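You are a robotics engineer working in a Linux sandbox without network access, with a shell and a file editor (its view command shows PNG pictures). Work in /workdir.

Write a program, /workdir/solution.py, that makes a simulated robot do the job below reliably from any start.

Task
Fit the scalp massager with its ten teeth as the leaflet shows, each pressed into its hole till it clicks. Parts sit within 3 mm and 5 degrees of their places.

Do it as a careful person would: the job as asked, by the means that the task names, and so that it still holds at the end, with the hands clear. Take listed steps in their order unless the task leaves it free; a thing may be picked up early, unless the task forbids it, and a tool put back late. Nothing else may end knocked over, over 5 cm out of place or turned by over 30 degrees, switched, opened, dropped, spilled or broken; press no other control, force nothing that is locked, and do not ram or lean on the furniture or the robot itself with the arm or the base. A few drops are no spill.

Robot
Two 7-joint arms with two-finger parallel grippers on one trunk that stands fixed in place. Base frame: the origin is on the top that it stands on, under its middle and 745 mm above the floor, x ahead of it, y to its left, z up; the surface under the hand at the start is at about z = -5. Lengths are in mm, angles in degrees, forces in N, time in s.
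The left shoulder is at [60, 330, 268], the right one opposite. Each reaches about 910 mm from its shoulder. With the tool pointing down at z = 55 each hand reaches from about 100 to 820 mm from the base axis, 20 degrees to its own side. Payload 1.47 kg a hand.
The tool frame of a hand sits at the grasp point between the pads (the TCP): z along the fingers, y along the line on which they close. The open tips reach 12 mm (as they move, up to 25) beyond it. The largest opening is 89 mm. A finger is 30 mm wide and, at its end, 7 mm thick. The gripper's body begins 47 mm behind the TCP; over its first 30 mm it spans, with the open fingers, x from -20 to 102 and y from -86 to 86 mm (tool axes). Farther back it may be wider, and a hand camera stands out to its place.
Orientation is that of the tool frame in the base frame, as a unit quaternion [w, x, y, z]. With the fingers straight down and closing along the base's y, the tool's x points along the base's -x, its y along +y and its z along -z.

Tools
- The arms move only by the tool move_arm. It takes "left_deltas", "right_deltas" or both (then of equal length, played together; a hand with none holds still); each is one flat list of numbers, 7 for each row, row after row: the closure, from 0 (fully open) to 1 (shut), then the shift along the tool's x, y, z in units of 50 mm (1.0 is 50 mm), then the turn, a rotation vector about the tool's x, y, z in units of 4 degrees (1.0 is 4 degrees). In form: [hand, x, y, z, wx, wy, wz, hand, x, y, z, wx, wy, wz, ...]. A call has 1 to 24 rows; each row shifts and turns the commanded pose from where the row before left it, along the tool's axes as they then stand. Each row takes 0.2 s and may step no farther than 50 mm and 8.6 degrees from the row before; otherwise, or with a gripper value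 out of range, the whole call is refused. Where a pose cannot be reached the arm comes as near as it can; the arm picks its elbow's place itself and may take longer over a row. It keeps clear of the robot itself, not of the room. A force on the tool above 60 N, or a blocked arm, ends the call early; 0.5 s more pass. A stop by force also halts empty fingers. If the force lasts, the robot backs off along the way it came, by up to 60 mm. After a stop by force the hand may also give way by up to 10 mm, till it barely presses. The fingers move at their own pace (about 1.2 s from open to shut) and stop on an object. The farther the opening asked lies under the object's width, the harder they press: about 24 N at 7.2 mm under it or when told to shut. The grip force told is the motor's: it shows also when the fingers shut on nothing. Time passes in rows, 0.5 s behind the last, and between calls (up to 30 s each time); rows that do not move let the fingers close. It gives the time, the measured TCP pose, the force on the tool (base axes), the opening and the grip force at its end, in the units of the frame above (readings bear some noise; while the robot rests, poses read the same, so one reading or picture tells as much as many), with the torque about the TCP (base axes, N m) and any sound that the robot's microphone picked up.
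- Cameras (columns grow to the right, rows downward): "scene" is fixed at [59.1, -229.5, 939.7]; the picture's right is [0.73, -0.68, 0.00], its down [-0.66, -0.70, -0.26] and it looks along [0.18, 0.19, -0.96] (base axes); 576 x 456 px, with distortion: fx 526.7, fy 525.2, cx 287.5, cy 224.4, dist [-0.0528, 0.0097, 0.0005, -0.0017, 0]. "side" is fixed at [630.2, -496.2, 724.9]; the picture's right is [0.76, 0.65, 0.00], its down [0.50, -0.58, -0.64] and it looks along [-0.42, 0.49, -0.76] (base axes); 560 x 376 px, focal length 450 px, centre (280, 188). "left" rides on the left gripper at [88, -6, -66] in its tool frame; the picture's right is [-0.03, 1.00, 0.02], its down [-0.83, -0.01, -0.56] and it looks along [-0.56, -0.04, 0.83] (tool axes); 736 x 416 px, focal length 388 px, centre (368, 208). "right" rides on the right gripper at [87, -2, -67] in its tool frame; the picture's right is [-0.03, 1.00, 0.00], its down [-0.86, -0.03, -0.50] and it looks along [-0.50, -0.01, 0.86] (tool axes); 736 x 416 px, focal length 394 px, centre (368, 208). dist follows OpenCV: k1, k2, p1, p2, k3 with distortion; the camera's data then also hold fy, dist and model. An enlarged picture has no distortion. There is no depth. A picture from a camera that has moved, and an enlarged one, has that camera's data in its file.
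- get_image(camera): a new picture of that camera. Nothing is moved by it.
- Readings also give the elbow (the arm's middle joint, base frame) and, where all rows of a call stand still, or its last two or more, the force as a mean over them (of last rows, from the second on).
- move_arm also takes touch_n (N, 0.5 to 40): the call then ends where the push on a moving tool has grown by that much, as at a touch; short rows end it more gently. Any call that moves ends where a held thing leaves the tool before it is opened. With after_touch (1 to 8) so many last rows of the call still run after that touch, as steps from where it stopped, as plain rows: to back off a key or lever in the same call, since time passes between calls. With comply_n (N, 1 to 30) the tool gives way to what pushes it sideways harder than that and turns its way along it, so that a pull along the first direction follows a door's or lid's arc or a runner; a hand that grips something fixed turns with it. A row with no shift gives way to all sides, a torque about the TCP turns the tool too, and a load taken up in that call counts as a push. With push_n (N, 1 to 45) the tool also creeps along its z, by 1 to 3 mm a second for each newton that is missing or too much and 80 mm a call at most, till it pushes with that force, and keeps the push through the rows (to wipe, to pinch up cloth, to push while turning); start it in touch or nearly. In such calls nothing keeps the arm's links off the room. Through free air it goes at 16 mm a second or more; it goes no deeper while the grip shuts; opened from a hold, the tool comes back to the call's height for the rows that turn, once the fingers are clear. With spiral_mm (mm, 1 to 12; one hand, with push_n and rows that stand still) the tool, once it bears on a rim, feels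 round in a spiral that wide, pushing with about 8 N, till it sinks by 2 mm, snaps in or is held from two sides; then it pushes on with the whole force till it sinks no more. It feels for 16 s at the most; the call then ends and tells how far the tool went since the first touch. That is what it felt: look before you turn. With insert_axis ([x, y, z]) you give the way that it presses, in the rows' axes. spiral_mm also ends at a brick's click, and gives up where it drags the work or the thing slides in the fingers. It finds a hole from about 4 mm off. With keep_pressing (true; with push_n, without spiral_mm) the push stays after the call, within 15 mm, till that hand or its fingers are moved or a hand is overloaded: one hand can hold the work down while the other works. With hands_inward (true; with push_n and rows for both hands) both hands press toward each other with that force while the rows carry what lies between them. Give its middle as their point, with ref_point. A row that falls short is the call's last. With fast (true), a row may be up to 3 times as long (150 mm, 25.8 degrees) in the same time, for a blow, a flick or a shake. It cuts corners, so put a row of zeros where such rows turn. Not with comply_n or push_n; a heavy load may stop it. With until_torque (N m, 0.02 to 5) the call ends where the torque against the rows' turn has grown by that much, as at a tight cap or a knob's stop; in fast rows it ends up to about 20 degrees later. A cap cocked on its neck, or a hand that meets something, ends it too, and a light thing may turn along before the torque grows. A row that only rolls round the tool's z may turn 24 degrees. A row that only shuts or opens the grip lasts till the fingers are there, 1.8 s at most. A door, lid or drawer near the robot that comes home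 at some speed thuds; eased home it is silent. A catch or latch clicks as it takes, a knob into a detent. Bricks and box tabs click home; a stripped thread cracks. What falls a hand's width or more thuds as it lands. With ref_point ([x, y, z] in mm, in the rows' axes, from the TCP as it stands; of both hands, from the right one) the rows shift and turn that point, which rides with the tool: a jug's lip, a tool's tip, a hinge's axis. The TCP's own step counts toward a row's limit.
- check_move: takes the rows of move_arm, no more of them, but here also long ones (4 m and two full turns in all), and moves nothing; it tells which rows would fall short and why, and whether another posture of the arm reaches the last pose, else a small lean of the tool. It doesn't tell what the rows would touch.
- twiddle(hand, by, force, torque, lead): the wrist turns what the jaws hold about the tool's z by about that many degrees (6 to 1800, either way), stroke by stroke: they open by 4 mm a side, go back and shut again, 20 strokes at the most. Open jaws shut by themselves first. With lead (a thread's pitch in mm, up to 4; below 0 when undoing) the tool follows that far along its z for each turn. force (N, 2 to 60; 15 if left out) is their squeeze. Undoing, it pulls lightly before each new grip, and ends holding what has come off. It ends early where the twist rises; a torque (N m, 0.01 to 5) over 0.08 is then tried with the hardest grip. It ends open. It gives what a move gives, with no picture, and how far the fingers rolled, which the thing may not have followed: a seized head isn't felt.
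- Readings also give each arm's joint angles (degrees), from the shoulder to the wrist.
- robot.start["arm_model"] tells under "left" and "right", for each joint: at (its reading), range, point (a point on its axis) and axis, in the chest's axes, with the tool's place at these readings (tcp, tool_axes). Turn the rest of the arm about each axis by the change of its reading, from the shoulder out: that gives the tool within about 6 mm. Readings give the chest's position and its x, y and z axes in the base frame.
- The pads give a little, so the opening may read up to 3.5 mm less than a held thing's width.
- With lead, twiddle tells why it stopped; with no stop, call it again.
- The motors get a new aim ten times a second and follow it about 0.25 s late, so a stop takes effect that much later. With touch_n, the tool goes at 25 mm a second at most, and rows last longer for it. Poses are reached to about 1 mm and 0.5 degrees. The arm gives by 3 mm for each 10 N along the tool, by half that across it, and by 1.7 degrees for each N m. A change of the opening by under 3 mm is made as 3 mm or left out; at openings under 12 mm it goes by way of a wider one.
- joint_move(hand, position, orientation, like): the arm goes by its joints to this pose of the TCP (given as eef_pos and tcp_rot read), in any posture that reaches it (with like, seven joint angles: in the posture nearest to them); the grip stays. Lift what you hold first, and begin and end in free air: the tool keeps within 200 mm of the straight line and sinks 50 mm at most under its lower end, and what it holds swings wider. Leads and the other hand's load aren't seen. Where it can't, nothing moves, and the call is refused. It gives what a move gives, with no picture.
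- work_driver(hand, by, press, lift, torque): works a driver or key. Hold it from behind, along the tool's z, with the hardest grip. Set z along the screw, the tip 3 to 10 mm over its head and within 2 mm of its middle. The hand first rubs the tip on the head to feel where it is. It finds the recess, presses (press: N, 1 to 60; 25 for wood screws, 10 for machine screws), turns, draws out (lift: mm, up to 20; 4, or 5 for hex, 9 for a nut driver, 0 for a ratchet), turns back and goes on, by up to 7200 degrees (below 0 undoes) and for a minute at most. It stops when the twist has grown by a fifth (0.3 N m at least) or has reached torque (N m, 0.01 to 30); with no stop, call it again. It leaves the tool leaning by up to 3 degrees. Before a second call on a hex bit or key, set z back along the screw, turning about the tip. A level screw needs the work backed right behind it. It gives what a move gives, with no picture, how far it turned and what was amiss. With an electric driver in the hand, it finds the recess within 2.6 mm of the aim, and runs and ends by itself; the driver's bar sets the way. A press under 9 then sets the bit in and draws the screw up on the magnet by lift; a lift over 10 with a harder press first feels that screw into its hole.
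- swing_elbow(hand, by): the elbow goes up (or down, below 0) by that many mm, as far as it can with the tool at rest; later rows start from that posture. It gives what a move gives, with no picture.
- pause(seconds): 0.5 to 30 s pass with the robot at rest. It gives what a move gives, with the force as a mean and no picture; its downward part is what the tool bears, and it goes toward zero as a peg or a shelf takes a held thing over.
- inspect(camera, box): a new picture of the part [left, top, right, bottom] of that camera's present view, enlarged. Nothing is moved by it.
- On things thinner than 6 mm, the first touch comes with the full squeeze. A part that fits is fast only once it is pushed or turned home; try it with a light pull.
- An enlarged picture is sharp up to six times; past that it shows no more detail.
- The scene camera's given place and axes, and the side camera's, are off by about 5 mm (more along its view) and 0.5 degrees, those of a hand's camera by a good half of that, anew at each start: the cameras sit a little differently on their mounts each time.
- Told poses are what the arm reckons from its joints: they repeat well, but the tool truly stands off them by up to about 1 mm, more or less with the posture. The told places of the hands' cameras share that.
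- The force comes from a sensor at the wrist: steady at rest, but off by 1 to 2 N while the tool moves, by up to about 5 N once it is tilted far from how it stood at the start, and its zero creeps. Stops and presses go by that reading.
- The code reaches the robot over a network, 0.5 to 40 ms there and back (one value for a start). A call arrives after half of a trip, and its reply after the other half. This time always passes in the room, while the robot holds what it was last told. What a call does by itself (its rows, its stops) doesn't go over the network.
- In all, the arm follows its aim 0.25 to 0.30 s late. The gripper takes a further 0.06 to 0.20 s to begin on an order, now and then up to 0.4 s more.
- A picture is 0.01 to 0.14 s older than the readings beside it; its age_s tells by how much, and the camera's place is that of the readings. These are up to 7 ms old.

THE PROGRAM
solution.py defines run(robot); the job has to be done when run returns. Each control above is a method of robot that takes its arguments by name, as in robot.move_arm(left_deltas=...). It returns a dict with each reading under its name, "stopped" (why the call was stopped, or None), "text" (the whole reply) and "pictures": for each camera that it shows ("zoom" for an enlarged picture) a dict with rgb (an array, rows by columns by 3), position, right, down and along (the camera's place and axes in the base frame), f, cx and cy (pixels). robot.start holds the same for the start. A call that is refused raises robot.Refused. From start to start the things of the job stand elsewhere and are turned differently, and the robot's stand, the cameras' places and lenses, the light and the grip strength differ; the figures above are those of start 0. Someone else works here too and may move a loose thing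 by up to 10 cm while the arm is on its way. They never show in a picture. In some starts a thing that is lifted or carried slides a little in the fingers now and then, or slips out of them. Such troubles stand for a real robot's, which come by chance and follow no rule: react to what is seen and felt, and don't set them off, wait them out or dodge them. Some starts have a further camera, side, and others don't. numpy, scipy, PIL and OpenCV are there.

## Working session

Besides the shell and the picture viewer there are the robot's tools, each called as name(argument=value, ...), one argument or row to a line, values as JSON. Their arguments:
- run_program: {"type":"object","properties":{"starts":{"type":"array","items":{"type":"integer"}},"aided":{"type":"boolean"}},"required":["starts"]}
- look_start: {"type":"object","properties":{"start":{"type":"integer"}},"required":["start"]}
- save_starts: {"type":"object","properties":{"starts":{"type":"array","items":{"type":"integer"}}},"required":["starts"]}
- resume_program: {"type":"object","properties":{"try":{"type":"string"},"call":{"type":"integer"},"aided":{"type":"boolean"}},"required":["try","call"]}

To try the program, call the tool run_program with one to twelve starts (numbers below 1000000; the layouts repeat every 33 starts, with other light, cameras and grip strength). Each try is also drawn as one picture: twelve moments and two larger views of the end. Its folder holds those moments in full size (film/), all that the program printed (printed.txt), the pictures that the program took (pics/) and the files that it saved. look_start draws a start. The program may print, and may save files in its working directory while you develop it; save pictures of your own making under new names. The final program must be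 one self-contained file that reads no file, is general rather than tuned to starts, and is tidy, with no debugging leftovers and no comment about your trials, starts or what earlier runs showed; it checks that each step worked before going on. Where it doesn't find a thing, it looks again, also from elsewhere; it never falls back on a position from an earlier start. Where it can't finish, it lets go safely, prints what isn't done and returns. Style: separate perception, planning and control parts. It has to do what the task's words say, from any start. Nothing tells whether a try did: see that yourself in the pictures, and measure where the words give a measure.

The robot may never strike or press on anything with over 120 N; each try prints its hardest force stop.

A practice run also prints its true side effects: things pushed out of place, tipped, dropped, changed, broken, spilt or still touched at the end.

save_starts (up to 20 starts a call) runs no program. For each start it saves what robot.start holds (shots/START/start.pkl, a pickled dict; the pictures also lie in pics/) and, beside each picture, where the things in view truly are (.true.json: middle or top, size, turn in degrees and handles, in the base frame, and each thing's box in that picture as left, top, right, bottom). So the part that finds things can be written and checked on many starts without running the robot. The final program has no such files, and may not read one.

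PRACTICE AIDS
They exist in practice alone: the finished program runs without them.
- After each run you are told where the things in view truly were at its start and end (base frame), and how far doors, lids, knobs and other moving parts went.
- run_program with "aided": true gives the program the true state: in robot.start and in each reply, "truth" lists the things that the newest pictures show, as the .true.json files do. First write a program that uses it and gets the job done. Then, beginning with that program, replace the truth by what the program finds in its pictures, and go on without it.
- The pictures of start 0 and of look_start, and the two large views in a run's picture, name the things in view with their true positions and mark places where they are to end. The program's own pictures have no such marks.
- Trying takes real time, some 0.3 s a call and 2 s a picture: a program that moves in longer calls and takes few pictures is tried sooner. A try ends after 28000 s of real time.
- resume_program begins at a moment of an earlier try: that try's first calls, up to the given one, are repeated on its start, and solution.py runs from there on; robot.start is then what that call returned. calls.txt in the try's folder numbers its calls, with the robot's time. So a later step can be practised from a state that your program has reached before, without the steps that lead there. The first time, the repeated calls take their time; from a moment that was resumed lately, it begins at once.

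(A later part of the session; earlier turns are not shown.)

```bash
cd /workdir; cat src/50_plan.py
```

```text
# ======================================================================
# Planning
#
# A pose is a row (x, y, z, yaw, lean x, lean y): the TCP, the turn about the
# vertical and the lean as a rotation vector. All zero angles mean fingers down
# and the camera toward the robot. Costs are infinite for what cannot be done.
# ======================================================================

FINGERS_DOWN = np.diag([-1.0, 1.0, -1.0])
WRIST_LENGTH = 247.0
REGRASP_COST = 4.0
WORK_HALF_WIDTH = 565.0     # the arms keep this near to the mat along the table,
WORK_DEPTH = 350.0          # and this near behind it


def pose_axes(poses):
    poses = np.asarray(poses, float)
    return rotation(poses[..., 4:] @ LEVEL) @ rotation(poses[..., 3:4] * UP) @ FINGERS_DOWN


def frame_of(pose):
    return Frame(pose[:3], pose_axes(pose))


def pose_of(frame):
    lean = turn_between(-UP, frame.axis)
    return np.r_[frame.origin, bearing(-rotation(-lean) @ frame.axes[:, 0]), lean[:2]]


def raised(poses, height):
    return poses + np.multiply.outer(height, np.eye(6)[2])


def poses_at(point, tool_point, yaws, lean):
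    """Poses that put a point of the tool on a point; the lean turns with the yaw."""
    yaws = np.atleast_1d(yaws).astype(float)
    leans = (rotation(yaws[:, None] * UP) @ np.asarray(lean, float)[..., None])[:, :2, 0]
    poses = np.c_[np.zeros((len(yaws), 3)), yaws, leans]
    poses[:, :3] = point - (pose_axes(poses) @ np.asarray(tool_point, float)[..., None])[..., 0]
    return poses


def tilted(tilt):
    """Lean about the line on which the fingers close; above 0 lifts the camera."""
    return np.multiply.outer(tilt, [0.0, 1.0, 0.0])


def upright_poses(held, tip, yaws):
    """Poses that stand the held tooth with the tip of its peg on a point."""
    return poses_at(tip, held.frame.origin, yaws, turn_between(FINGERS_DOWN @ held.frame.axis, UP))


def box_distance(points, box):
    low, high = np.asarray(box, float)
    beyond = np.maximum(low - points, points - high)
    outside = np.maximum(beyond, 0)
    deepest = np.maximum(np.maximum(beyond[..., 0], beyond[..., 1]), beyond[..., 2])
    return np.sqrt(np.einsum("...i,...i", outside, outside)) + np.minimum(deepest, 0)


def box_edges(box, spacing):
    ends = corners(box)
    return np.unique(np.vstack([np.linspace(a, b, int(np.linalg.norm(a - b) / spacing) + 2)
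                                for a, b in itertools.combinations(ends, 2)
                                if np.count_nonzero(a - b) == 1]), axis=0)


def excess(value, free, limit):
    """Cost that is 0 up to the free value and 1 at the limit."""
    return np.maximum((value - free) / (limit - free), 0) ** 2


class Arm:
    """Kinematics of one arm."""

    def __init__(self, hand, model, chest):
        self.side = 1 if hand == "left" else -1
        self.reference = np.array(model["at"], float)
        self.points = np.array(model["point"], float) + chest
        self.axes = unit(model["axis"])
        self.tool = Frame(np.add(model["tcp"], chest), np.array(model["tool_axes"], float).T)
        self.shoulder = self.points[0]

    def forward(self, joints):
        turn = np.tile(np.eye(3), (len(joints), 1, 1))
        shift = np.zeros((len(joints), 3))
        points, axes = [], []
        for point, axis, angle in zip(self.points, self.axes, (joints - self.reference).T):
            points.append(turn @ point + shift)
            axes.append(turn @ axis)
            turn = turn @ rotation(angle[:, None] * axis)
            shift = points[-1] - turn @ point
        points.append(turn @ self.tool.origin + shift)
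        return np.stack(points, 1), np.stack(axes, 1), turn @ self.tool.axes

    def azimuth(self, poses):
        return bearing(poses[..., :3] - WRIST_LENGTH * pose_axes(poses)[..., 2] - self.shoulder)

    def unwound(self, pose, last_joint):
        """The pose with its yaw counted on as far as the last joint is turned."""
        yaw = self.azimuth(pose) + self.side * (last_joint + 180)
        return np.r_[pose[:3], yaw + wrap(pose[3] - yaw), pose[4:]]

    def step_toward(self, joints, origins, goal, willing, damping):
        """Joint steps that take the tool toward goals, and how far off it is before them."""
        points, axes, turn = self.forward(joints)
        twist = Rotation.from_matrix(goal @ np.swapaxes(turn, 1, 2)).as_rotvec()
        error = np.c_[(origins - points[:, 7]) / 300, twist]
        slope = np.concatenate([np.cross(axes, points[:, 7:] - points[:, :7]) / 300, axes], -1)
        pull = slope * np.array(willing)[:, None]
        step = pull @ np.linalg.solve(np.swapaxes(slope, 1, 2) @ pull + damping * np.eye(6), error[..., None])
        return np.degrees(step[..., 0]), np.linalg.norm(error, axis=1)

    def solve(self, poses):
        """Joint angles with the elbow up for the poses, and whether they reach them."""
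        goal, azimuth = pose_axes(poses), self.azimuth(poses)
        joints = np.tile([0.0, -10, 0, 120, 0, 70, 0], (len(poses), 1))
        joints[:, 0] = -self.side * azimuth
        joints[:, 6] = self.side * (poses[:, 3] - azimuth) - 180
        for _ in range(22):
            step, error = self.step_toward(joints, poses[:, :3], goal, [1, 1, 0.02, 1, 1, 1, 1], 1e-3)
            joints += step * (20 / np.maximum(np.abs(step).max(1, keepdims=True), 20))
        joints[:, 6] = wrap(joints[:, 6])
        return joints, error < 0.01

    def track(self, joints, path):
        """The postures that the arm takes by itself along a path: it moves its joints least."""
        postures = [joints[None]]
        for pose, goal in zip(path[1:], pose_axes(path[1:])):
            postures.append(postures[-1] + self.step_toward(postures[-1], pose[:3], goal, [1] * 7, 1e-4)[0])
        return np.vstack(postures)

    def elbow_sag(self, postures, poses):
        """From the elbow in these postures to where it is at its highest."""
        return self.forward(self.solve(poses)[0])[0][:, 3] - self.forward(postures)[0][:, 3]

    def skeleton(self, joints):
        """Points along the arm: first the shoulder's housing, last the TCP."""
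        points = self.forward(joints)[0]
        housing = self.shoulder + 70 * heading(-self.side * joints[:, 0] - 90)
        chain = [housing, points[:, 0], points[:, 3], points[:, 5], points[:, 6], points[:, 7]]
        return np.concatenate([np.linspace(a, b, 4, endpoint=False, axis=1)
                               for a, b in zip(chain, chain[1:])] + [points[:, 7:]], 1)


@dataclass
class Option:
    """A pose for a hand, what it costs, and the opening it needs (None: as it is)."""
    cost: float
    hand: str
    pose: np.ndarray
    opening: float = None


@dataclass
class Pick(Option):
    """A way to take a tooth; upright tells that it can then be stood in a hole."""
    tooth: Tooth = None
    pinch: np.ndarray = None
    upright: bool = True

    @property
    def held(self):
        """The tooth in the tool frame, where the pinch is given too."""
        return Tooth(self.tooth.kind, frame_of(self.pose).relative(self.tooth.frame))


@dataclass
class Roll(Option):
    """A way to roll a lying tooth under the shut finger tips, by the given shift."""
    tooth: Tooth = None
    shift: np.ndarray = None


def resemblance(options, model):
    """From 1 for options that are the same as the model to 0 for quite different ones."""
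    poses = np.array([option.pose for option in options])
    shift = np.linalg.norm(poses[:, :3] - model.pose[:3], axis=1)
    turn = np.degrees(Rotation.from_matrix(pose_axes(poses) @ pose_axes(model.pose).T).magnitude())
    same_hand = np.array([option.hand == model.hand for option in options])
    return same_hand * np.exp(-(shift / 60) ** 2) * (0.2 + 0.8 * np.exp(-(turn / 25) ** 2))


class Planner:
    """Chooses poses and routes from the scene and the arms' kinematics."""

    YAWS = np.arange(0.0, 360.0, 15.0)
    MAST = np.array([(0, 0, z, 52) for z in (10, 50)] + [(x, 0, 130, 35) for x in (-70, -20, 30)]
                    + [(-0.1 * z, 0, z, 30) for z in range(170, 700, 40)], float)

    def __init__(self, arms, scene):
        self.arms, self.scene = arms, scene
        feet = [arm.shoulder * [1, 1, 0] for arm in arms.values()]
        self.plates = [(Frame(foot), ((-66, -66, -15), (66, 66, 0))) for foot in feet]
        column = [(0, 0, -10, 67), (-70, 0, 55, 35)] + [(0, 0, z, 52) for z in range(30, 300, 30)]
        self.body = np.vstack([self.MAST] + [np.add(column, [*foot, 0]) for foot in feet])

    # ---- what is in the way

    def obstacles(self):
        """(frame, box, margin) of everything with flat sides."""
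        boxes = [(frame, box, 0.0) for frame, box in self.scene.blocks() + self.plates]
        return boxes + ([(self.scene.leaflet, LEAFLET_BOX, 6.0)] if self.scene.leaflet else [])

    def distance(self, points):
        """From points to the table and the obstacles with flat sides."""
        distance = points[..., 2] - self.scene.table
        for frame, box, margin in self.obstacles():
            distance = np.minimum(distance, box_distance(frame.into(points), box) * frame.scale - margin)
        return distance

    def balls(self, without=None):
        return np.vstack([self.body] + [tooth.balls() for tooth in self.scene.teeth(without)])

    def clearance(self, poses, opening, held=None, without=None):
        """Least free space round the hand; its bulky parts count as less clear."""
        if len(poses) > 400:
            return np.concatenate([self.clearance(part, opening, held, without)
                                   for part in np.array_split(poses, len(poses) // 300 + 1)])
        axes, origins, balls = pose_axes(poses), poses[:, None, :3], self.balls(without)
        centres = (balls[:, :3] - origins) @ axes
        boxes, clear = hand_boxes(opening), np.full(len(poses), np.inf)
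        for group, spacing, margin, share in ((boxes[:4], 6, 0, 1.0), (boxes[4:], 25, 3, 0.6)):
            points = np.vstack([box_edges(box, spacing) for box in group])
            gap = self.distance(points @ np.swapaxes(axes, 1, 2) + origins).min(1)
            for box in group:
                gap = np.minimum(gap, (box_distance(centres, box) - balls[:, 3]).min(1))
            clear = np.minimum(clear, share * (gap - margin))
        for *centre, radius in held.balls()[::2] if held else ():
            gap = np.minimum(self.distance(axes @ centre + poses[:, :3]),
                             (np.linalg.norm(centres - centre, axis=-1) - balls[:, 3]).min(1))
            clear = np.minimum(clear, gap - radius)
        return clear

    def overhang(self, hand, links):
        """How far an arm stands out of the space round the work; walls may lie beyond."""
        work = self.scene.work
        elbow_housing = links[:, 8:9] + links[:, 0:1] - links[:, 4:5]
        x, y, _ = np.moveaxis(work.into(np.concatenate([elbow_housing, links[:, 8:]], 1)), -1, 0)
        width = max(WORK_HALF_WIDTH, abs(work.into(self.arms[hand].shoulder)[0]) + 30)
        out = np.max([np.abs(x) + 0.08 * np.abs(y) - width, y + 0.08 * np.abs(x) - WORK_DEPTH], 0)
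        return np.maximum(out[:, :-1].max(1), out[:, -1] + 50)

    def elbow_holds(self, hand, joints, path):
        """For how many poses of a path the elbow stays near enough to its planned place."""
        arm = self.arms[hand]
        postures = arm.track(joints, path)
        links, sag = arm.skeleton(postures), np.linalg.norm(arm.elbow_sag(postures, path), axis=1)
        cramped = (self.overhang(hand, links) > 0) | (self.distance(links[:, 8:13]).min(1) < 70)
        return int(np.argmax(np.append(sag > np.where(cramped, 20, 130), True)))

    def posture_cost(self, hand, poses):
        """How near the arm comes to its joints' ends, the robot's body and the room."""
        arm = self.arms[hand]
        joints, reached = arm.solve(poses)
        strain = np.array([
            excess(np.abs(joints[:, 0]), 110, 165), excess(np.abs(joints[:, 1]), 70, 110),
            excess(joints[:, 3], 155, 177), excess(joints[:, 3], 135, 25),
            excess(np.abs(joints[:, 4]), 60, 150), excess(joints[:, 5], 130, 170),
            excess(joints[:, 5], 25, 2), excess(np.abs(joints[:, 6]), 130, 174)])
        skeleton = arm.skeleton(joints)
        links = skeleton[:, 8:17]
        other = next(a for a in self.arms.values() if a is not arm).shoulder
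        mast = np.linalg.norm(links[:, :, None] - self.MAST[:, :3], axis=-1) - self.MAST[:, 3]
        crowding = np.array([excess(self.distance(links).min(1), 110, 62),
                             excess(self.overhang(hand, skeleton), -110, 0),
                             excess(mast.min((1, 2)), 120, 65),
                             excess(np.linalg.norm(links - other, axis=-1).min(1), 380, 145)])
        costs = np.vstack([strain, crowding])
        return np.where(reached & (costs.max(0) <= 1), 1.5 * costs.sum(0), np.inf)

    def approach_cost(self, poses, opening, without=None, least=1.0):
        """Cost of the crowding that the hand meets on its way straight down to poses."""
        clear = np.full(len(poses), np.inf)
        for height in (0, 8, 20, 45):
            open_ = clear >= least
            if open_.any():
                clear[open_] = np.minimum(clear[open_], self.clearance(
                    raised(poses[open_], height), opening, without=without))
        return np.where(clear >= least, 2 * excess(clear, 5, 0) + 0.3 * excess(clear, 20, 0), np.inf)

    def with_posture(self, hand, poses, cost):
        cost = np.array(cost, float)
        possible = np.isfinite(cost)
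        if possible.any():
            cost[possible] += self.posture_cost(hand, poses[possible])
        return cost

    def options(self, hand, joints, poses, cost, opening=None):
        """The poses that can be reached, with the cost of the posture and the wrist's turn."""
        cost = self.with_posture(hand, poses, cost)
        poses, cost = poses[np.isfinite(cost)], cost[np.isfinite(cost)]
        if len(poses):
            cost += np.abs(self.arms[hand].solve(poses)[0] - joints)[:, [0, 6]].sum(1) / 400
        return [Option(c, hand, pose, opening) for c, pose in zip(cost, poses)]

    # ---- looking and making way

    def viewpoints(self, hand, joints, mount, point, distance, slant, held=None, unlike=None):
        """Poses that show a point at about that distance and slant from the vertical."""
        yaw, tilt, row, reach = grid(self.YAWS, (-15, 0, 15, 30), (-0.25, -0.05), (1.0, 1.25))
        sight = unit(np.c_[0 * row, row, 1 + 0 * row]) @ mount.axes.T
        poses = poses_at(point, mount.origin + sight * (distance * reach)[:, None], yaw, tilted(tilt))
        back = -(pose_axes(poses) @ sight[..., None])[..., 0]
        cost = ((np.degrees(np.arccos(back[:, 2])) - slant) / 14) ** 2 + 3 * (reach - 1) - row
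        if unlike is not None:
            cost += 3 * excess(np.linalg.norm(back - unit(unlike - point), axis=1), 0.55, 0)
        line = point + back[:, None] * np.linspace(40, distance, 8)[:, None]
        gap = np.linalg.norm(line[:, :, None] - self.body[:, :3], axis=-1) - self.body[:, 3]
        cost += excess(gap.min((1, 2)), 70, 0)
        cost[self.clearance(poses, FULL_OPENING, held) < 15] = np.inf
        return self.options(hand, joints, poses, cost)

    def parking(self, hand, joints, busy):
        """Poses high beside the work, away from the other arm's points."""
        arm = self.arms[hand]
        azimuth, radius, wrist, height = grid(arm.side * np.arange(-60, 121, 10), (260, 330, 400, 470),
                                              (-120, -60, 0, 60, 120), (240, 350))
        points = arm.shoulder * [1, 1, 0] + heading(azimuth) * radius[:, None] + np.outer(height, UP)
        poses = poses_at(points, np.zeros(3), azimuth + arm.side * (wrist + 180), np.zeros(3))
        links = arm.skeleton(arm.solve(poses)[0])
        gaps = np.linalg.norm(links[:, :, None] - busy, axis=-1).min(2)
        cost = 4 * excess(gaps[:, 8:].min(1), 360, 150) + 4 * excess(gaps[:, 0], 220, 140)
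        cost[self.clearance(poses, FULL_OPENING) < 15] = np.inf
        return self.options(hand, joints, poses, cost)

    def arms_gap(self, hand, joints, busy):
        """Free space from an arm to the other one's points; its shoulder needs less."""
        links = self.arms[hand].skeleton(joints[None])[0]
        gaps = np.linalg.norm(links[:, None] - busy, axis=-1).min(1)
        return min(gaps[8:].min(), gaps[0] + 80)

    def routes(self, hand, start, joints, goal, opening, held):
        """Clear paths (arrays of poses): up, across and down, the shortest first.

        The way across is straight, or bends more or less round the arm's own column.
        """
        arm = self.arms[hand]
        start = arm.unwound(start, joints[6])
        goal = arm.unwound(goal, arm.solve(goal[None])[0][0, 6])
        ends = np.minimum(self.clearance(np.array([start, goal]), opening, held) - 1.5, 6)
        lowest = min(start[2], goal[2])
        ways = sorted(itertools.product((0, 30, 60, 100, 150, 220, 300), (0, 1, 70, -70, 150)),
                      key=lambda way: way[0] + 1.5 * abs(way[1]))
        for rise, bulge in ways if ends[1] > 0 else ():
            first, last = (raised(end, max(lowest + rise - end[2], 0)) for end in (start, goal))
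            across = line_of_poses(first, last, 8, 3, 2 + abs(bulge) // 4)
            if bulge:
                across[:, :2] = arc(arm.shoulder, first, last, bulge, len(across))
            legs = (line_of_poses(start, first, 10, 3), across, line_of_poses(last, goal, 10, 3))
            if all(self.clearance(leg, opening, held).min() >= least
                   for leg, least in zip(legs, (ends[0], 16 if held else 11, ends[1]))):
                postures, reached = arm.solve(across[::3])
                links = arm.skeleton(postures)
                bend, overhang = postures[:, 3], self.overhang(hand, links)
                if (reached[1:-1].all() and bend.max() <= max(176, bend[0], bend[-1]) + 1
                        and overhang.max() <= max(0, overhang[0]) + 10
                        and self.distance(links[:, 8:17]).min() > 55):
                    yield np.vstack([legs[0], legs[1][1:], legs[2][1:]])

    # ---- taking and placing

    def insertions(self, held, holder, hole):
        """Poses with the held tooth in a hole, as deep as it goes freely, and their cost."""
        poses = upright_poses(held, holder.mouth(hole) - FREE_DEPTH * self.scene.scale * UP,
                              self.YAWS + holder.frame.yaw)
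        return poses, self.approach_cost(poses, RELEASE_OPENING, least=0.6)

    def insertion_cost(self, held, holder, hole):
        """The cost of the best insertion for each hand."""
        poses, cost = self.insertions(held, holder, hole)
        return {hand: self.with_posture(hand, poses, cost).min() for hand in self.arms}

    def standing_picks(self, teeth, holder, hole):
        """Ways to take one of the standing teeth so that it can go into a hole."""
        picks, tip = [], tip_reach(2 * TOOTH_RADIUS)
        for tilts in ((0,), (-12, 12), (-24, 24), (-35, 35)):
            for tilt, (depth, penalty), offset in itertools.product(
                    tilts, ((14, 0.0), (9.5, 0.8)), (0, -5, 5)):
                pinch = np.array([offset, 0, tip - 3])
                grips = [poses_at(tooth.below_top(depth - 3), pinch, self.YAWS, tilted(tilt))
                         for tooth in teeth]
                held = Tooth(teeth[0].kind, frame_of(grips[0][0]).relative(teeth[0].frame))
                placing = self.insertion_cost(held, holder, hole)
                if np.isinf(min(placing.values())):
                    continue
                crowding = np.concatenate([self.approach_cost(poses, PICK_OPENING, tooth, 2.0)
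                                           for poses, tooth in zip(grips, teeth)])
                for hand in self.arms:
                    extra = placing[hand] + penalty + abs(tilt) / 20 + abs(offset) / 25
                    costs = self.with_posture(hand, np.vstack(grips), crowding + extra)
                    picks += [Pick(cost, hand, pose, PICK_OPENING, teeth[i // len(self.YAWS)], pinch)
                              for i, (cost, pose) in enumerate(zip(costs, np.vstack(grips)))
                              if np.isfinite(cost)]
            if picks and min(pick.cost for pick in picks) < 1.5 + abs(tilts[0]) / 20:
                break
        return picks

    def lying_grips(self, points, yaws, tilts, opening, inset=None):
        """Poses, and their pinches, that grip lying teeth with a finger's corner on the ground.

        The pinch lies inset from the finger's lower side; by default, midway
        along the line on which the pads meet the tooth.
        """
        lift = TOOTH_RADIUS * self.scene.scale - 0.2
        angle = np.radians(np.maximum(np.abs(tilts), 0.01))
        if inset is None:
            inset = np.minimum(lift / (2 * np.sin(angle)), FINGER_HALF_WIDTH)
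        pinches = np.stack([np.copysign(FINGER_HALF_WIDTH - inset, -tilts), 0 * angle,
                            tip_reach(opening) - (lift - inset * np.sin(angle)) / np.cos(angle)], -1)
        return poses_at(points, pinches, yaws, tilted(tilts)), pinches

    def grip_families(self, tooth):
        """(upright, opening, penalties, poses, pinches) of the grips on a lying tooth."""
        along = bearing(tooth.frame.axis)
        for opening, narrow in ((PICK_OPENING, 0.0), (17.0, 0.7)):
            tilt, depth = grid((50, 55, 60, 65), (7.5, 9.5))
            yield (True, opening, narrow + np.abs(tilt - 60) / 15 + (9.5 - depth) / 6,
                   *self.lying_grips(tooth.below_top(depth[:, None]), along + 0 * tilt, tilt, opening))
            turn, skew, tilt, share = grid((0, 180), (0, -7, 7), np.arange(-30, 61, 10),
                                           (0.2, 0.4, 0.55, 0.7))
            yield (False, opening, narrow + np.abs(tilt) / 50 + np.abs(skew) / 14 + 3 * np.abs(share - 0.4),
                   *self.lying_grips(tooth.below_top(share[:, None] * tooth.length),
                                     along + turn + skew, tilt, opening))
        styles = np.array([(0.01, 15.7, 0.0), (0.01, 10, 0.2), (0.01, 7, 0.5), (10, 5.5, 0.9),
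                           (20, 4.7, 1.3), (30, 4.3, 1.7), (40, 4.0, 2.1)])
        turn, side, style = grid((-90, 90), (-1, 1), range(len(styles)))
        tilt, inset, penalty = styles[style.astype(int)].T
        opening = tooth.length + 10
        yield (False, opening, 0.8 + penalty,
               *self.lying_grips(tooth.middle, along + turn, side * tilt, opening, inset))

    def lying_picks(self, tooth, placing, without=None):
        """Ways to take a lying tooth: slanted, to stand it in a hole, or just to move it.

        placing(held) gives the cost of standing it up for each hand.
        """
        picks = []
        for upright, opening, cost, poses, pinches in self.grip_families(tooth):
            cost = cost + self.approach_cost(raised(poses, 3), opening, without or tooth)
            family = [Pick(cost[i], None, poses[i], opening, tooth, pinches[i], upright)
                      for i in np.flatnonzero(np.isfinite(cost))]
            sequels = [placing(pick.held) if upright else dict.fromkeys(self.arms, REGRASP_COST)
                       for pick in family]
            for hand in self.arms if family else ():
                strains = self.descent_cost(hand, poses[np.isfinite(cost)])
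                picks += [replace(pick, hand=hand, cost=pick.cost + strain + sequel[hand])
                          for pick, strain, sequel in zip(family, strains, sequels)]
        return [pick for pick in picks if np.isfinite(pick.cost)]

    def descent_cost(self, hand, poses):
        costs = self.posture_cost(hand, np.vstack([poses, raised(poses, 40)]))
        return costs.reshape(2, -1).max(0)

    def rolling_room(self, tooth, way):
        """How far a tooth can roll that way before it comes up against something."""
        steps = np.arange(0, 91, 2.0)
        balls, others = tooth.balls(), self.balls(tooth)
        centres = balls[:, :3] + np.multiply.outer(steps, way)[:, None]
        gaps = [np.linalg.norm(centres - other[:3], axis=-1) - other[3] for other in others]
        gaps += [box_distance(frame.into(centres), box) * frame.scale - margin
                 for frame, box, margin in self.obstacles()]
        gaps = (np.array(gaps) - balls[:, 3]).min(2)
        blocked = np.any((gaps < 1.5) & (gaps < gaps[:, :1] - 0.3), 0)
        return steps[np.argmax(blocked) - 1] if blocked.any() else steps[-1]

    def rolls(self, tooth):
        """Ways to roll a tooth that lies hemmed in toward a place where it can be taken."""
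        rolls = []
        for way in heading(bearing(tooth.frame.axis) + np.array([-90, 90])):
            room, prospects = self.rolling_room(tooth, way), []
            for distance in np.unique(np.minimum((8, 16, 30, 50, 80), room)):
                there = Tooth(tooth.kind, Frame(distance * way).carry(tooth.frame))
                picks = self.lying_picks(there, lambda _: dict.fromkeys(self.arms, 2.5), tooth)
                prospects += [(pick.cost + distance / 20, distance) for pick in picks]
            if room >= 4 and prospects:
                rolls += self.roll_strokes(tooth, way, *min(prospects))
        return rolls

    def roll_strokes(self, tooth, way, prospect, distance):
        """Strokes with the finger tips' long edge across the tooth, which rolls half as far."""
        turn, skew, lean, length = grid((0, 180), (0, -25, 25), np.arange(-40, 41, 10),
                                        np.unique(np.minimum((4, 6, 8, 11, 15, 20), distance)))
        trailing = length / np.cos(np.radians(skew)) + 2.5
        edge = np.c_[np.where(turn == 0, 1, -1) * (FINGER_HALF_WIDTH - trailing),
                     -FINGER_THICKNESS * np.sign(lean), np.full(len(lean), tip_reach(0))]
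        crown = tooth.below_top(0.4 * tooth.length) + TOOTH_RADIUS * self.scene.scale * UP
        poses = poses_at(crown, edge, bearing(way) + turn + skew, np.outer(lean, [1, 0, 0]))
        ends = poses + np.outer(2 * length, np.r_[way, 0, 0, 0])
        cost = (prospect + 0.5 + (np.minimum(distance, 20) - length) / 6 + np.abs(lean) / 60
                + np.abs(skew) / 40 + self.approach_cost(poses, 0, tooth, 1.2))
        for stage in (ends, (poses + ends) / 2):
            cost[self.clearance(stage, 0, without=tooth) < 2] = np.inf
        if not np.isfinite(cost).any():
            return []
        poses, ends, length, cost = (values[np.isfinite(cost)] for values in (poses, ends, length, cost))
        return [Roll(total, hand, pose, 0, tooth, rolled * way) for hand in self.arms
                for total, pose, rolled in zip(cost + np.maximum(
                    self.descent_cost(hand, poses), self.posture_cost(hand, ends)), poses, length)
                if np.isfinite(total)]

    def resting_places(self, hand, joints, held, lean, opening, holder, hole):
        """Poses that lay the held tooth on bare table, where a slanted grip can take it."""
        work, radius = self.scene.massager.frame, TOOTH_RADIUS * self.scene.scale
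        spots = work.out(np.column_stack(grid(
            np.arange(-140, 141, 35), (-190, -155, -120, -90, 90, 120, 155), [0])))
        spots[:, 2] = self.scene.table + radius
        balls = self.balls()
        room = (np.linalg.norm(spots[:, None, :2] - balls[:, :2], axis=-1) - balls[:, 3]).min(1)
        for frame, box, margin in self.obstacles():
            room = np.minimum(room, box_distance(frame.into(spots), box) * frame.scale - margin)
        keep = (room > held.length / 2 + 4) & (spots[:, 0] > self.arms[hand].shoulder[0])
        index, yaws = grid(np.flatnonzero(keep), self.YAWS)
        spots, room = spots[index.astype(int)], room[index.astype(int)]
        if len(spots) == 0:
            return []
        poses = poses_at(spots, held.middle, yaws, lean)
        tops = pose_axes(poses) @ held.frame.axis
        poses = raised(poses, (held.length / 2 - radius) * np.abs(tops[:, 2]))
        cost = self.approach_cost(raised(poses, 4), opening) + excess(room, 55, 20)
        tops = heading(bearing(tops))
        again, _ = self.lying_grips(spots + tops * (held.length / 2 - 7.5), bearing(tops),
                                    np.full(len(spots), 60.0), PICK_OPENING)
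        lying = self.scene.lying(held.kind, spots[0], bearing(tops[0])).frame
        placing = self.insertion_cost(Tooth(held.kind, frame_of(again[0]).relative(lying)), holder, hole)
        crowding = self.approach_cost(raised(again, 4), PICK_OPENING)
        cost += np.min([self.with_posture(taker, again, crowding + min(placing[taker], 6))
                        for taker in self.arms], 0)
        return self.options(hand, joints, poses, cost)

    def presses(self, hand, joints, tooth):
        """Poses with the shut finger tips on a tooth's top."""
        yaws, tilt = grid(self.YAWS, (0, -7, 7))
        poses = poses_at(tooth.below_top(0), tip_reach(0) * UP, yaws, tilted(tilt))
        return self.options(hand, joints, poses, self.approach_cost(poses, 0, tooth) + np.abs(tilt) / 4, 0)


def line_of_poses(start, end, spacing, turn, least=1):
    change = end - start
    steps = max(np.linalg.norm(change[:3]) / spacing, np.linalg.norm(change[3:]) / turn, least)
    return np.linspace(start, end, int(math.ceil(steps)) + 1)


def arc(centre, start, end, bulge, count):
    """Level points that swing round a centre from start to end, bulging by that much."""
    a, b = start[:2] - centre[:2], end[:2] - centre[:2]
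    share = np.linspace(0, 1, count)
    radius = np.linalg.norm(a) * (1 - share) + np.linalg.norm(b) * share + bulge * np.sin(np.pi * share)
    return centre[:2] + radius[:, None] * heading(bearing(a) + share * (bearing(b) - bearing(a)))[:, :2]
```

```bash
cd /workdir; cat src/60_rig.py; cat dev/tail.py
```

```text
# ======================================================================
# Control: the arms, grippers and cameras
# ======================================================================

HANDS = ("left", "right")


class Setback(Exception):
    """A step did not work; the job looks again and tries anew."""


class Rig:
    """The robot's controls in terms of poses, with the newest readings."""

    def __init__(self, robot):
        self.robot, self.reading = robot, robot.start
        self.closure = {hand: float(np.clip(1 - self.opening(hand) / FULL_OPENING, 0, 1))
                        for hand in HANDS}
        self.lenses = {name: View(picture) for name, picture in robot.start["pictures"].items()}
        self.mounts = {hand: self.tool(hand).relative(self.lenses[hand].camera) for hand in HANDS}
        self.mount_errors = {hand: [] for hand in HANDS}
        self.whites = {}
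        self.clicks = 0

    # ---- readings

    def tool(self, hand):
        w, x, y, z = self.reading[hand + "_tcp_rot"]
        return Frame(self.reading[hand + "_eef_pos"], Rotation.from_quat([x, y, z, w]).as_matrix())

    def pose(self, hand):
        return pose_of(self.tool(hand))

    def joints(self, hand):
        return np.array(self.reading[hand + "_joint angles"], float)

    def opening(self, hand):
        return float(self.reading[hand + "_grip_width"])

    def force(self, hand):
        return np.array(self.reading[hand + "_contact_force"], float)

    def call(self, control, **arguments):
        """Use one of the robot's controls, counting the clicks that are heard."""
        try:
            reply = getattr(self.robot, control)(**arguments)
        except self.robot.Refused as refusal:
            raise Setback(f"{control} was refused ({refusal})") from refusal
        sound = str(reply.get("heard", ""))
        self.clicks += "snap" in sound or "click" in sound
        return reply

    # ---- cameras

    def view(self, camera, picture, whole):
        """A picture as a view: colour cast and mounting error removed, fingers masked."""
        view = View(picture)
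        if camera in HANDS:
            view.tool = view.camera.carry(self.mounts[camera].relative(Frame(np.zeros(3))))
            errors = self.mount_errors[camera]
            if whole and self.opening(camera) > FULL_OPENING - 0.5:
                fit = fit_fingers(view)
                errors.append((fit.support, view.tool.into(fit.frame.origin)))
                note("fingers", camera, *errors[-1])
            if errors:
                best = max(support for support, _ in errors)
                error = np.median([e for support, e in errors if support > best - 0.1], 0)
                view.camera = Frame(view.camera.origin - view.tool.axes @ error, view.camera.axes)
            fingers = [view.tool.out(corners(box)) for box in hand_boxes(self.opening(camera))[:4]]
            view.blocked = view.cover(fingers, 2)
        if whole:
            self.whites.setdefault(camera, []).append(white_balance(view))
        view.white = np.median(self.whites[camera][-3:], 0)
        return view

    def picture(self, camera):
        reply = self.call("get_image", camera=camera)
        return self.view(camera, reply["pictures"][camera], True)

    def close_up(self, camera, points, margin):
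        """An enlarged picture of the points with a margin (mm); None if out of sight."""
        lens = self.lenses[camera]
        if camera in HANDS:
            lens.camera = self.tool(camera).carry(self.mounts[camera])
        pixels = lens.project(points)
        border = margin * lens.pixels_per_mm(np.mean(points, 0))
        low = np.clip(pixels.min(0) - border, 0, lens.size)
        high = np.clip(pixels.max(0) + border, 0, lens.size)
        if np.any(high - low < 4):
            return None
        size = lens.size * np.clip(np.max((high - low) / lens.size), 1 / 5.5, 1)
        low = np.clip((low + high - size) / 2, 0, lens.size - size)
        reply = self.call("inspect", camera=camera, box=[int(v) for v in (*low, *low + size)])
        return self.view(camera, reply["pictures"]["zoom"], False)

    # ---- moves

    def rows(self, hand, path):
        """Rows that lead along a path whose first pose is the present one."""
        axes = pose_axes(path)
        shifts = (np.diff(path[:, :3], axis=0)[:, None] @ axes[:-1])[:, 0]
        turns = Rotation.from_matrix(np.swapaxes(axes[:-1], 1, 2) @ axes[1:]).as_rotvec(degrees=True)
        return np.c_[np.full(len(shifts), self.closure[hand]), shifts / 50, turns / 4]

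    def still(self, hand, count=1):
        return np.tile([self.closure[hand], 0, 0, 0, 0, 0, 0], (count, 1))

    def play(self, hand, rows, **options):
        """Run rows; gives the reason if they were stopped."""
        for first in range(0, len(rows), 24):
            deltas = {hand + "_deltas": [float(v) for v in rows[first:first + 24].ravel()]}
            self.reading = self.call("move_arm", **deltas, **options)
            if self.reading["stopped"]:
                return self.reading["stopped"]
        return None

    def in_reach(self, hand, path):
        spacing = 1.0
        while len(thinned(path, 60 * spacing, 20 * spacing)) > 25:
            spacing *= 1.25
        rows = self.rows(hand, thinned(path, 60 * spacing, 20 * spacing))
        reply = self.call("check_move", **{hand + "_deltas": [float(v) for v in rows.ravel()]})
        return "fall short" not in reply["text"]

    def follow(self, hand, path, gently=False):
        """Travel through free air; gently goes slowly enough to stop at a touch."""
        path = thinned(path, 10, 2) if gently else thinned(path, 42, 8.2)
        stopped = self.play(hand, np.vstack([self.rows(hand, path), self.still(hand)]),
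                            **({"touch_n": 8.0} if gently else {}))
        if stopped:
            raise Setback(f"the {hand} arm was stopped on its way ({stopped})")
        if np.linalg.norm(self.tool(hand).origin - path[-1, :3]) > 6:
            raise Setback(f"the {hand} arm fell short of its goal")

    def raise_elbow(self, hand, by):
        self.reading = self.call("swing_elbow", hand=hand, by=float(max(by, 0) + 10))

    def shift(self, hand, by, spacing=10.0, **options):
        """Shift the commanded pose, also under load; gives the reason of a stop."""
        start = self.pose(hand)
        path = line_of_poses(start, start + np.r_[by, 0, 0, 0], spacing, 4)
        return self.play(hand, self.rows(hand, path), **options)

    def lower(self, hand, goal, force, spacing=1.0):
        """Line up over a point and sink gently to it; True if something is met before."""
        start = self.pose(hand)
        way = start[2] - goal[2]
        if way <= 0:
            return False
        over = start + np.r_[0.7 * (goal[:2] - start[:2]), -min(way, 0.5), 0, 0, 0]
        down = line_of_poses(over, raised(over, goal[2] - over[2]), max(spacing, way / 22.5), 4)
        return bool(self.play(hand, self.rows(hand, np.vstack([start, down])), touch_n=force))

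    def set_opening(self, hand, opening):
        closure = float(np.clip(1 - opening / FULL_OPENING, 0, 1))
        if abs(closure - self.closure[hand]) > 0.005:
            self.closure[hand] = closure
            self.play(hand, self.still(hand))


def thinned(path, spacing, turn):
    """As few of a path's poses as keep its corners and the steps within the limits."""
    moves = np.diff(path, axis=0)
    path = path[np.r_[True, np.linalg.norm(moves, axis=1) > 1e-6]] if len(path) > 2 else path
    moves = np.diff(path, axis=0)
    kept = [0]
    for i in range(1, len(path) - 1):
        ahead = path[i + 1] - path[kept[-1]]
        if (np.linalg.norm(ahead[:3]) > spacing or abs(ahead[3]) + np.linalg.norm(ahead[4:]) > turn
                or unit(moves[i - 1]) @ unit(moves[i]) < 0.8):
            kept.append(i)
    return path[kept + [len(path) - 1]]




# DEV
import time as _time, pickle as _pickle, traceback as _tb
_LOG = open("log.txt", "w") if __name__ != "sol" else None
_N = [0]
def _fmt(v):
    if isinstance(v, np.ndarray) and v.ndim == 0: v = float(v)
    if isinstance(v, (np.ndarray, list, tuple)): return "[" + " ".join(_fmt(x) for x in v) + "]"
    if isinstance(v, (float, np.floating)): return "%.1f" % v if abs(v) > 1.2 else "%.3g" % round(v, 3)
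    return str(v)
def note(*a):
    print("#%d" % _N[0], *[_fmt(x) for x in a], file=_LOG, flush=True)
_print = print
def print(*a, **k):
    if "file" not in k and _LOG: _print("#%d !!" % _N[0], *a, file=_LOG, flush=True)
    if "file" in k: _print(*a, **k)
    elif len(_SAID) < 4 and a not in _SAID: _SAID.append(a); _print(str(a[0])[:140])
_SAID = []
class _Spy:
    def __init__(s, r): s._r = r; s.start = r.start; s.Refused = r.Refused; s.calls = [("start", {}, {k: v for k, v in r.start.items() if k != "pictures"})]
    def __getattr__(s, n):
        def f(**k):
            r = getattr(s._r, n)(**k); _N[0] += 1
            s.calls.append((n, k, {a: b for a, b in r.items() if a != "pictures"}))
            if n == "check_move" and "short" in r["text"]: note("  check", r["text"][:150])
            if r.get("heard"): note("  heard", r["heard"])
            if r.get("stopped") and "as much as was asked" not in r["stopped"]: note("  stopped", r["stopped"])
            return r
        return f
_view = Rig.view
_VIEWS = {}
def _spyview(self, camera, picture, whole):
    v = _view(self, camera, picture, whole)
    if _LOG:
        _VIEWS[_N[0], camera] = _pickle.dumps(dict(pic={k: x for k, x in picture.items() if k != "rgb"}, origin=v.camera.origin, white=v.white, tool=v.tool and (v.tool.origin, v.tool.axes), opening=camera in HANDS and self.opening(camera)))
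        cv2.imwrite("v%03d_%s.png" % (_N[0], camera), picture["rgb"][..., ::-1])
    return v
Rig.view = _spyview
_run = run
def run(robot):
    spy = _Spy(robot); t = _time.time()
    try: _run(spy)
    except (Exception, SystemExit) as e: note(_tb.format_exc()); _print('CRASH', repr(e)[:200])
    finally:
        note("real", _time.time() - t, "cpu", _time.process_time())
        _pickle.dump((spy.calls, _VIEWS), open("calls.pkl", "wb"))
```

```bash
cd /workdir; sed -n 1,330p src/70_job.py
```

```text
# ======================================================================
# Control: moving about and looking round
# ======================================================================

@dataclass
class Load:
    """A tooth in a hand: the pick that took it, and how it sits now in the tool frame."""
    pick: Pick
    held: Tooth
    width: float


class Workplace:
    """Moves the hands safely and keeps the scene up to date."""

    def __init__(self, robot):
        self.rig, self.scene = Rig(robot), Scene()
        chest = np.array(robot.start["chest position"], float)
        self.arms = {hand: Arm(hand, robot.start["arm_model"][hand], chest) for hand in HANDS}
        self.planner = Planner(self.arms, self.scene)
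        self.load = None
        self.mishaps = []
        self.last_seen = None

    def held(self, hand):
        return self.load.held if self.load and self.load.pick.hand == hand else None

    def carried(self):
        """The tooth in the hand, if any, in the base frame."""
        if self.load is None:
            return []
        held = self.load.held
        return [Tooth(held.kind, self.rig.tool(self.load.pick.hand).carry(held.frame))]

    # ---- moving about

    def travel(self, hand, goal, sink=0.0):
        """Go to a pose if a clear route leads there and the arm can sink on from it."""
        rig = self.rig
        routes = self.planner.routes(hand, rig.pose(hand), rig.joints(hand), goal,
                                     rig.opening(hand), self.held(hand))
        for path in itertools.islice(routes, 4):
            if rig.in_reach(hand, np.vstack([path, raised(path[-1], -sink)])):
                self.go_along(hand, path)
                return True
        return False

    def go_along(self, hand, path):
        """Follow a route, stopping to raise the elbow wherever it would stray too far."""
        rig, arm = self.rig, self.arms[hand]
        while len(path) > 1:
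            count = self.planner.elbow_holds(hand, rig.joints(hand), path)
            if count < len(path):
                sag = arm.elbow_sag(rig.joints(hand)[None], path[:1])[0]
                if np.linalg.norm(sag) > 15:
                    rig.raise_elbow(hand, sag[2])
                    note("elbow", hand, count, len(path), sag, arm.elbow_sag(rig.joints(hand)[None], path[:1])[0], rig.pose(hand)[:3] - path[0, :3])
                count = max(self.planner.elbow_holds(hand, rig.joints(hand), path), 12)
            rig.follow(hand, path[:count])
            path = path[count - 1:]

    def edge_to(self, hand, goal):
        """Go straight to a pose near by, among the things."""
        start = self.rig.pose(hand)
        start[3] = goal[3] + wrap(start[3] - goal[3])
        path = line_of_poses(start, goal, 5, 1)
        clear = self.planner.clearance(path, self.rig.opening(hand))
        if clear.min() < min(clear[0], 0) - 1:
            raise Setback(f"something is in the {hand} hand's way")
        self.rig.follow(hand, path, gently=True)

    def make_way(self, hand, goal):
        """Park the other arm if it stands where this one is going."""
        rig, arm, other = self.rig, self.arms[hand], HANDS[hand == "left"]
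        postures = np.linspace(rig.joints(hand), arm.solve(goal[None])[0][0], 4)[1:]
        busy = arm.skeleton(postures)[:, 6:].reshape(-1, 3)
        gap = self.planner.arms_gap(other, rig.joints(other), busy)
        if gap < 240:
            for place in self.in_turn(self.planner.parking(other, rig.joints(other), busy), 5):
                joints = self.arms[other].solve(place.pose[None])[0][0]
                if self.planner.arms_gap(other, joints, busy) < gap + 15 or self.travel(other, place.pose):
                    return

    def in_turn(self, options, count):
        """The cheapest options, shunning those like the ones that were tried or went wrong."""
        costs = np.array([option.cost for option in options])
        for mishap in self.mishaps if options else ():
            costs += 1.5 * resemblance(options, mishap)
        for _ in range(min(count, len(options))):
            best = int(np.argmin(costs))
            yield options[best]
            costs += 1.5 * resemblance(options, options[best])
            costs[best] = np.inf

    def reach(self, options, hover=0.0):
        """Bring a hand above the best option that can be reached; gives it, or None."""
        rig = self.rig
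        for option in self.in_turn(options, 14):
            hand, goal = option.hand, raised(option.pose, hover)
            note("option", type(option).__name__, hand, option.cost, option.pose, option.opening, getattr(option, "pinch", ""), getattr(option, "upright", ""))
            self.make_way(hand, goal)
            if option.opening is not None and option.opening < rig.opening(hand):
                rig.set_opening(hand, option.opening)
            self.mishaps.append(option)
            if self.travel(hand, goal, hover):
                self.mishaps.pop()
                if option.opening is not None:
                    rig.set_opening(hand, option.opening)
                return option
        return None

    def aim(self, point, distance, slant, hands=HANDS, unlike=None):
        """Bring a hand's camera to bear on a point; gives the hand, or None."""
        rig = self.rig
        hands = [self.load.pick.hand] if self.load else hands
        option = self.reach([option for hand in hands for option in self.planner.viewpoints(
            hand, rig.joints(hand), rig.mounts[hand], point, distance, slant, self.held(hand), unlike)])
        return option and option.hand

    def overview(self, point, distance=330):
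        """A hand and its whole picture from above a point; both None if out of reach."""
        hand = self.aim(np.r_[point[:2], self.scene.table], distance, 8)
        if hand is None:
            return None, None
        if not self.held(hand):
            self.rig.set_opening(hand, FULL_OPENING)
        return hand, self.rig.picture(hand)

    def fixed_views(self):
        return [self.rig.picture(camera) for camera in self.rig.lenses if camera not in HANDS]

    # ---- the first look

    def survey(self):
        """Find the massager, the leaflet, the racks and the loose teeth."""
        rig, scene = self.rig, self.scene
        views = {camera: rig.view(camera, picture, True)
                 for camera, picture in rig.robot.start["pictures"].items()}
        for attempt in range(4):
            score, frame = max((spot_massager(view, scene, (320, 0), 640, 5)
                                for view in views.values()), key=lambda found: found[0])
            scene.massager = Massager(frame)
            scene.work = Frame.flat(*frame.origin, frame.yaw if frame.yaw < 0 else frame.yaw - 180)
            figures, scene.leaflet = spot_leaflet(list(views.values()), scene)
            note("first", score, frame.origin, figures)
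            if score > 0.45 and figures > 0.4:
                break
            self.step_aside(attempt)
            views = {camera: rig.picture(camera) for camera in views}
        else:
            raise Setback("the massager and its leaflet are not in sight")
        self.persist(lambda: self.find_massager(measure=True))
        self.persist(self.find_racks)
        if len(scene.racks) == 2:
            left, right = sorted((rack.frame.origin for rack in scene.racks), key=lambda at: -at[1])
            scene.work = Frame.flat(*scene.massager.frame.origin, bearing(right - left))

    def persist(self, step, attempts=4):
        """Try a step again after setbacks; the last setback is passed on."""
        for _ in range(attempts - 1):
            try:
                return step()
            except Setback as setback:
                print(f"Trying again: {setback}.")
        return step()

    def step_aside(self, attempt):
        """Draw both hands back high over the table, to see past them and from elsewhere."""
        for hand, arm in self.arms.items():
            start = self.rig.pose(hand)
            high = raised(start, max(370 - start[2], 0))
            swing = arm.side * (20 if attempt % 2 else -20)
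            there = arm.shoulder + 280 * heading(arm.azimuth(start) + swing)
            back = np.r_[there[:2], high[2], high[3] + swing, high[4:]]
            path = np.vstack([line_of_poses(start, high, 10, 3), line_of_poses(high, back, 10, 3)])
            if self.rig.in_reach(hand, path):
                self.rig.follow(hand, path)

    # ---- the massager

    def find_massager(self, measure=False):
        """Find the massager from above; measure also takes its height and size."""
        scene, massager = self.scene, self.scene.massager
        last = massager.frame
        for offset in ((-15, 0, 0), (-90, 60, 0), (60, -60, 0)):
            hand, view = self.overview(last.out(offset), 270)
            if view is None:
                continue
            _, massager.frame = spot_massager(view, scene, last.origin, 300, 2.5)
            free = freedoms(3 * LEVEL, [2 * UP], 0.04 * measure)
            fit = fit_holder([view], massager, free, self.carried(), starts=400)
            note("massager", fit.frame.origin, fit.frame.yaw, fit.frame.scale, fit.parts)
            massager.frame = fit.frame
            if fit.support > 0.4 and (not measure or self.measure_massager(hand)):
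                scene.mat = spot_mat(view, scene)
                return
        massager.frame = last
        raise Setback("the massager was not found")

    def measure_massager(self, hand):
        """Take the table's height and the size of all parts from two close views."""
        scene, massager = self.scene, self.scene.massager
        head, views = massager.frame.out([-46, 0, 0]), []
        for _ in range(2):
            if self.aim(head, 180, 20, [hand], views[0].camera.origin if views else None) is None:
                return False
            views.append(self.rig.close_up(hand, massager.corners()[0], 8))
        free = freedoms(2 * LEVEL, [0.7 * UP], 0.02)
        massager.frame = fit_holder(views[:1], massager, free, starts=400).frame
        along_sight = np.r_[0.03 * (massager.frame.origin - views[0].camera.origin), 0, 0, 0, 0.03]
        fit = fit_holder(views, massager, np.vstack([0.25 * free, along_sight]), starts=400)
        note("measured", fit.frame.origin, fit.frame.yaw, fit.frame.scale, fit.parts)
        if min(fit.parts[1::2]) < 0.25:
            return False
        massager.frame, scene.scale = fit.frame, fit.frame.scale
        scene.table = fit.frame.origin[2] - (MASSAGER_HEIGHT + MAT_HEIGHT) * scene.scale
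        return True

    def sight_holder(self, hand, holder, hole, slack=2.0):
        """Measure a holder round one hole from where the hand is; False if it is not there."""
        points = np.vstack([holder.mouth(hole), holder.seated(hole, "short").below_top(0)])
        view = self.rig.close_up(hand, points, 24)
        if view is None:
            return False
        others = self.carried() + self.scene.loose
        turn = pivots(Tooth("short", holder.frame), holder.mouth(hole), [0.5 * slack * UP])
        fit = fit_holder([view], holder, np.vstack([freedoms([*slack * LEVEL, 0.6 * UP]), turn]), others)
        note("sight", hole, fit.frame.out(holder.holes[hole]), fit.frame.out(holder.holes[hole]) - holder.mouth(hole), fit.parts, fit.count)
        if fit.support < 0.42 or fit.count < 40:
            return False
        holder.frame = fit.frame
        return True

    def expect_holder(self, hand, holder, hole):
        if not self.sight_holder(hand, holder, hole):
            self.refind(holder)
            raise Setback("the hole is not where it was")

    # ---- racks and loose teeth

    def find_racks(self):
        """Look for racks until two are known: where the fixed cameras hint, then beside the mat."""
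        scene, work = self.scene, self.scene.massager.frame
        hints = [frame.origin for view in self.fixed_views()
                 for frame in spot_racks(view, scene, work.origin, 400, 4)]
        hints += list(work.out([(x, y, 0) for y in (0, 100, -100) for x in (-210, 210)]))
        for hint in hints:
            if len(scene.racks) < 2 and not self.near_rack(hint, 130):
                self.find_rack(hint)

    def near_rack(self, point, distance):
        return any(np.linalg.norm((rack.frame.origin - point)[:2]) < distance for rack in self.scene.racks)

    def find_rack(self, hint):
        scene = self.scene
        hand = self.aim(hint, 260, 28)
        if hand is None:
            return
        if not self.held(hand):
            self.rig.set_opening(hand, FULL_OPENING)
        for frame in spot_racks(self.rig.picture(hand), scene, hint, 240, 2):
            if len(scene.racks) < 2 and not self.near_rack(frame.origin, 70):
                view = self.rig.close_up(hand, frame.out(corners(((-65, -40, -19), (65, 40, 30)))), 10)
                rack = view and identify_rack(view, frame, scene, self.carried())
                scene.racks += [rack] if rack else []

    def missing(self, kind):
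        """How many teeth of a kind are not accounted for."""
        needed = sum(len(holes) for step_kind, holes in LEAFLET_STEPS if step_kind == kind)
        return needed - sum(tooth.kind == kind for tooth in self.scene.teeth() + self.carried())

    def search(self, kind):
        """Look ever farther round for any teeth of a kind that are not accounted for."""
        scene = self.scene
        if self.missing(kind) > 0:
            places = [] if self.last_seen is None else [self.last_seen]
            places += [rack.frame.origin for rack in sorted(scene.racks, key=lambda rack: len(rack.filled))]
            places += [scene.massager.frame.origin]
            table = scene.work.out(np.column_stack(grid(np.arange(-420, 421, 140), (-150, 80), [0])))
            places += sorted(table, key=lambda place: np.linalg.norm(place - places[0]))
            self.find_loose_teeth(places)

    def find_loose_teeth(self, places):
        """Look down on one place after another until all ten teeth are accounted for."""
        scene = self.scene
        feet = [frame.out(corners(box)) for frame, box in self.planner.plates]
        for place in places:
            kinds = [kind for kind in TOOTH_LENGTH if self.missing(kind) > 0]
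            hand, view = self.overview(place) if kinds else (None, None)
            for kind in kinds if view else ():
                for guess in spot_loose_teeth(view, scene, place, kind, feet if kind == "long" else []):
                    if self.missing(kind) > 0:
                        self.confirm_loose_tooth(hand, guess)

    def confirm_loose_tooth(self, hand, guess):
        known = self.scene.teeth()
        if any(np.linalg.norm(tooth.middle - guess.middle) < 9 for tooth in known):
            return
        view = self.rig.close_up(hand, guess.balls()[:, :3], 18)
        fit = view and fit_lying_tooth(view, guess, 2.5, known)
        if fit and fit.support > 0.62 and fit.count > 80:
            self.scene.loose.append(Tooth(guess.kind, fit.frame))
        note("confirm", fit and (Tooth(guess.kind, fit.frame).middle, bearing(fit.frame.axis), fit.support, fit.count))

    def refind(self, holder):
        """Look again for a holder that is not where or as it was."""
        if holder is self.scene.massager:
            self.find_massager()
            return
        self.scene.racks.remove(holder)
        self.find_rack(holder.frame.origin)
        if len(self.scene.racks) < 2:
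            self.find_racks()


# ======================================================================
# Control: the job
# ======================================================================

TOUCH_FORCE = 2.5
PRESS_FORCE = 52.0
ATTEMPTS = 14


class Job(Workplace):
    """Takes the teeth one by one, stands each in its hole and presses it home."""

    def __init__(self, robot):
        super().__init__(robot)
        self.clicked = set()
```

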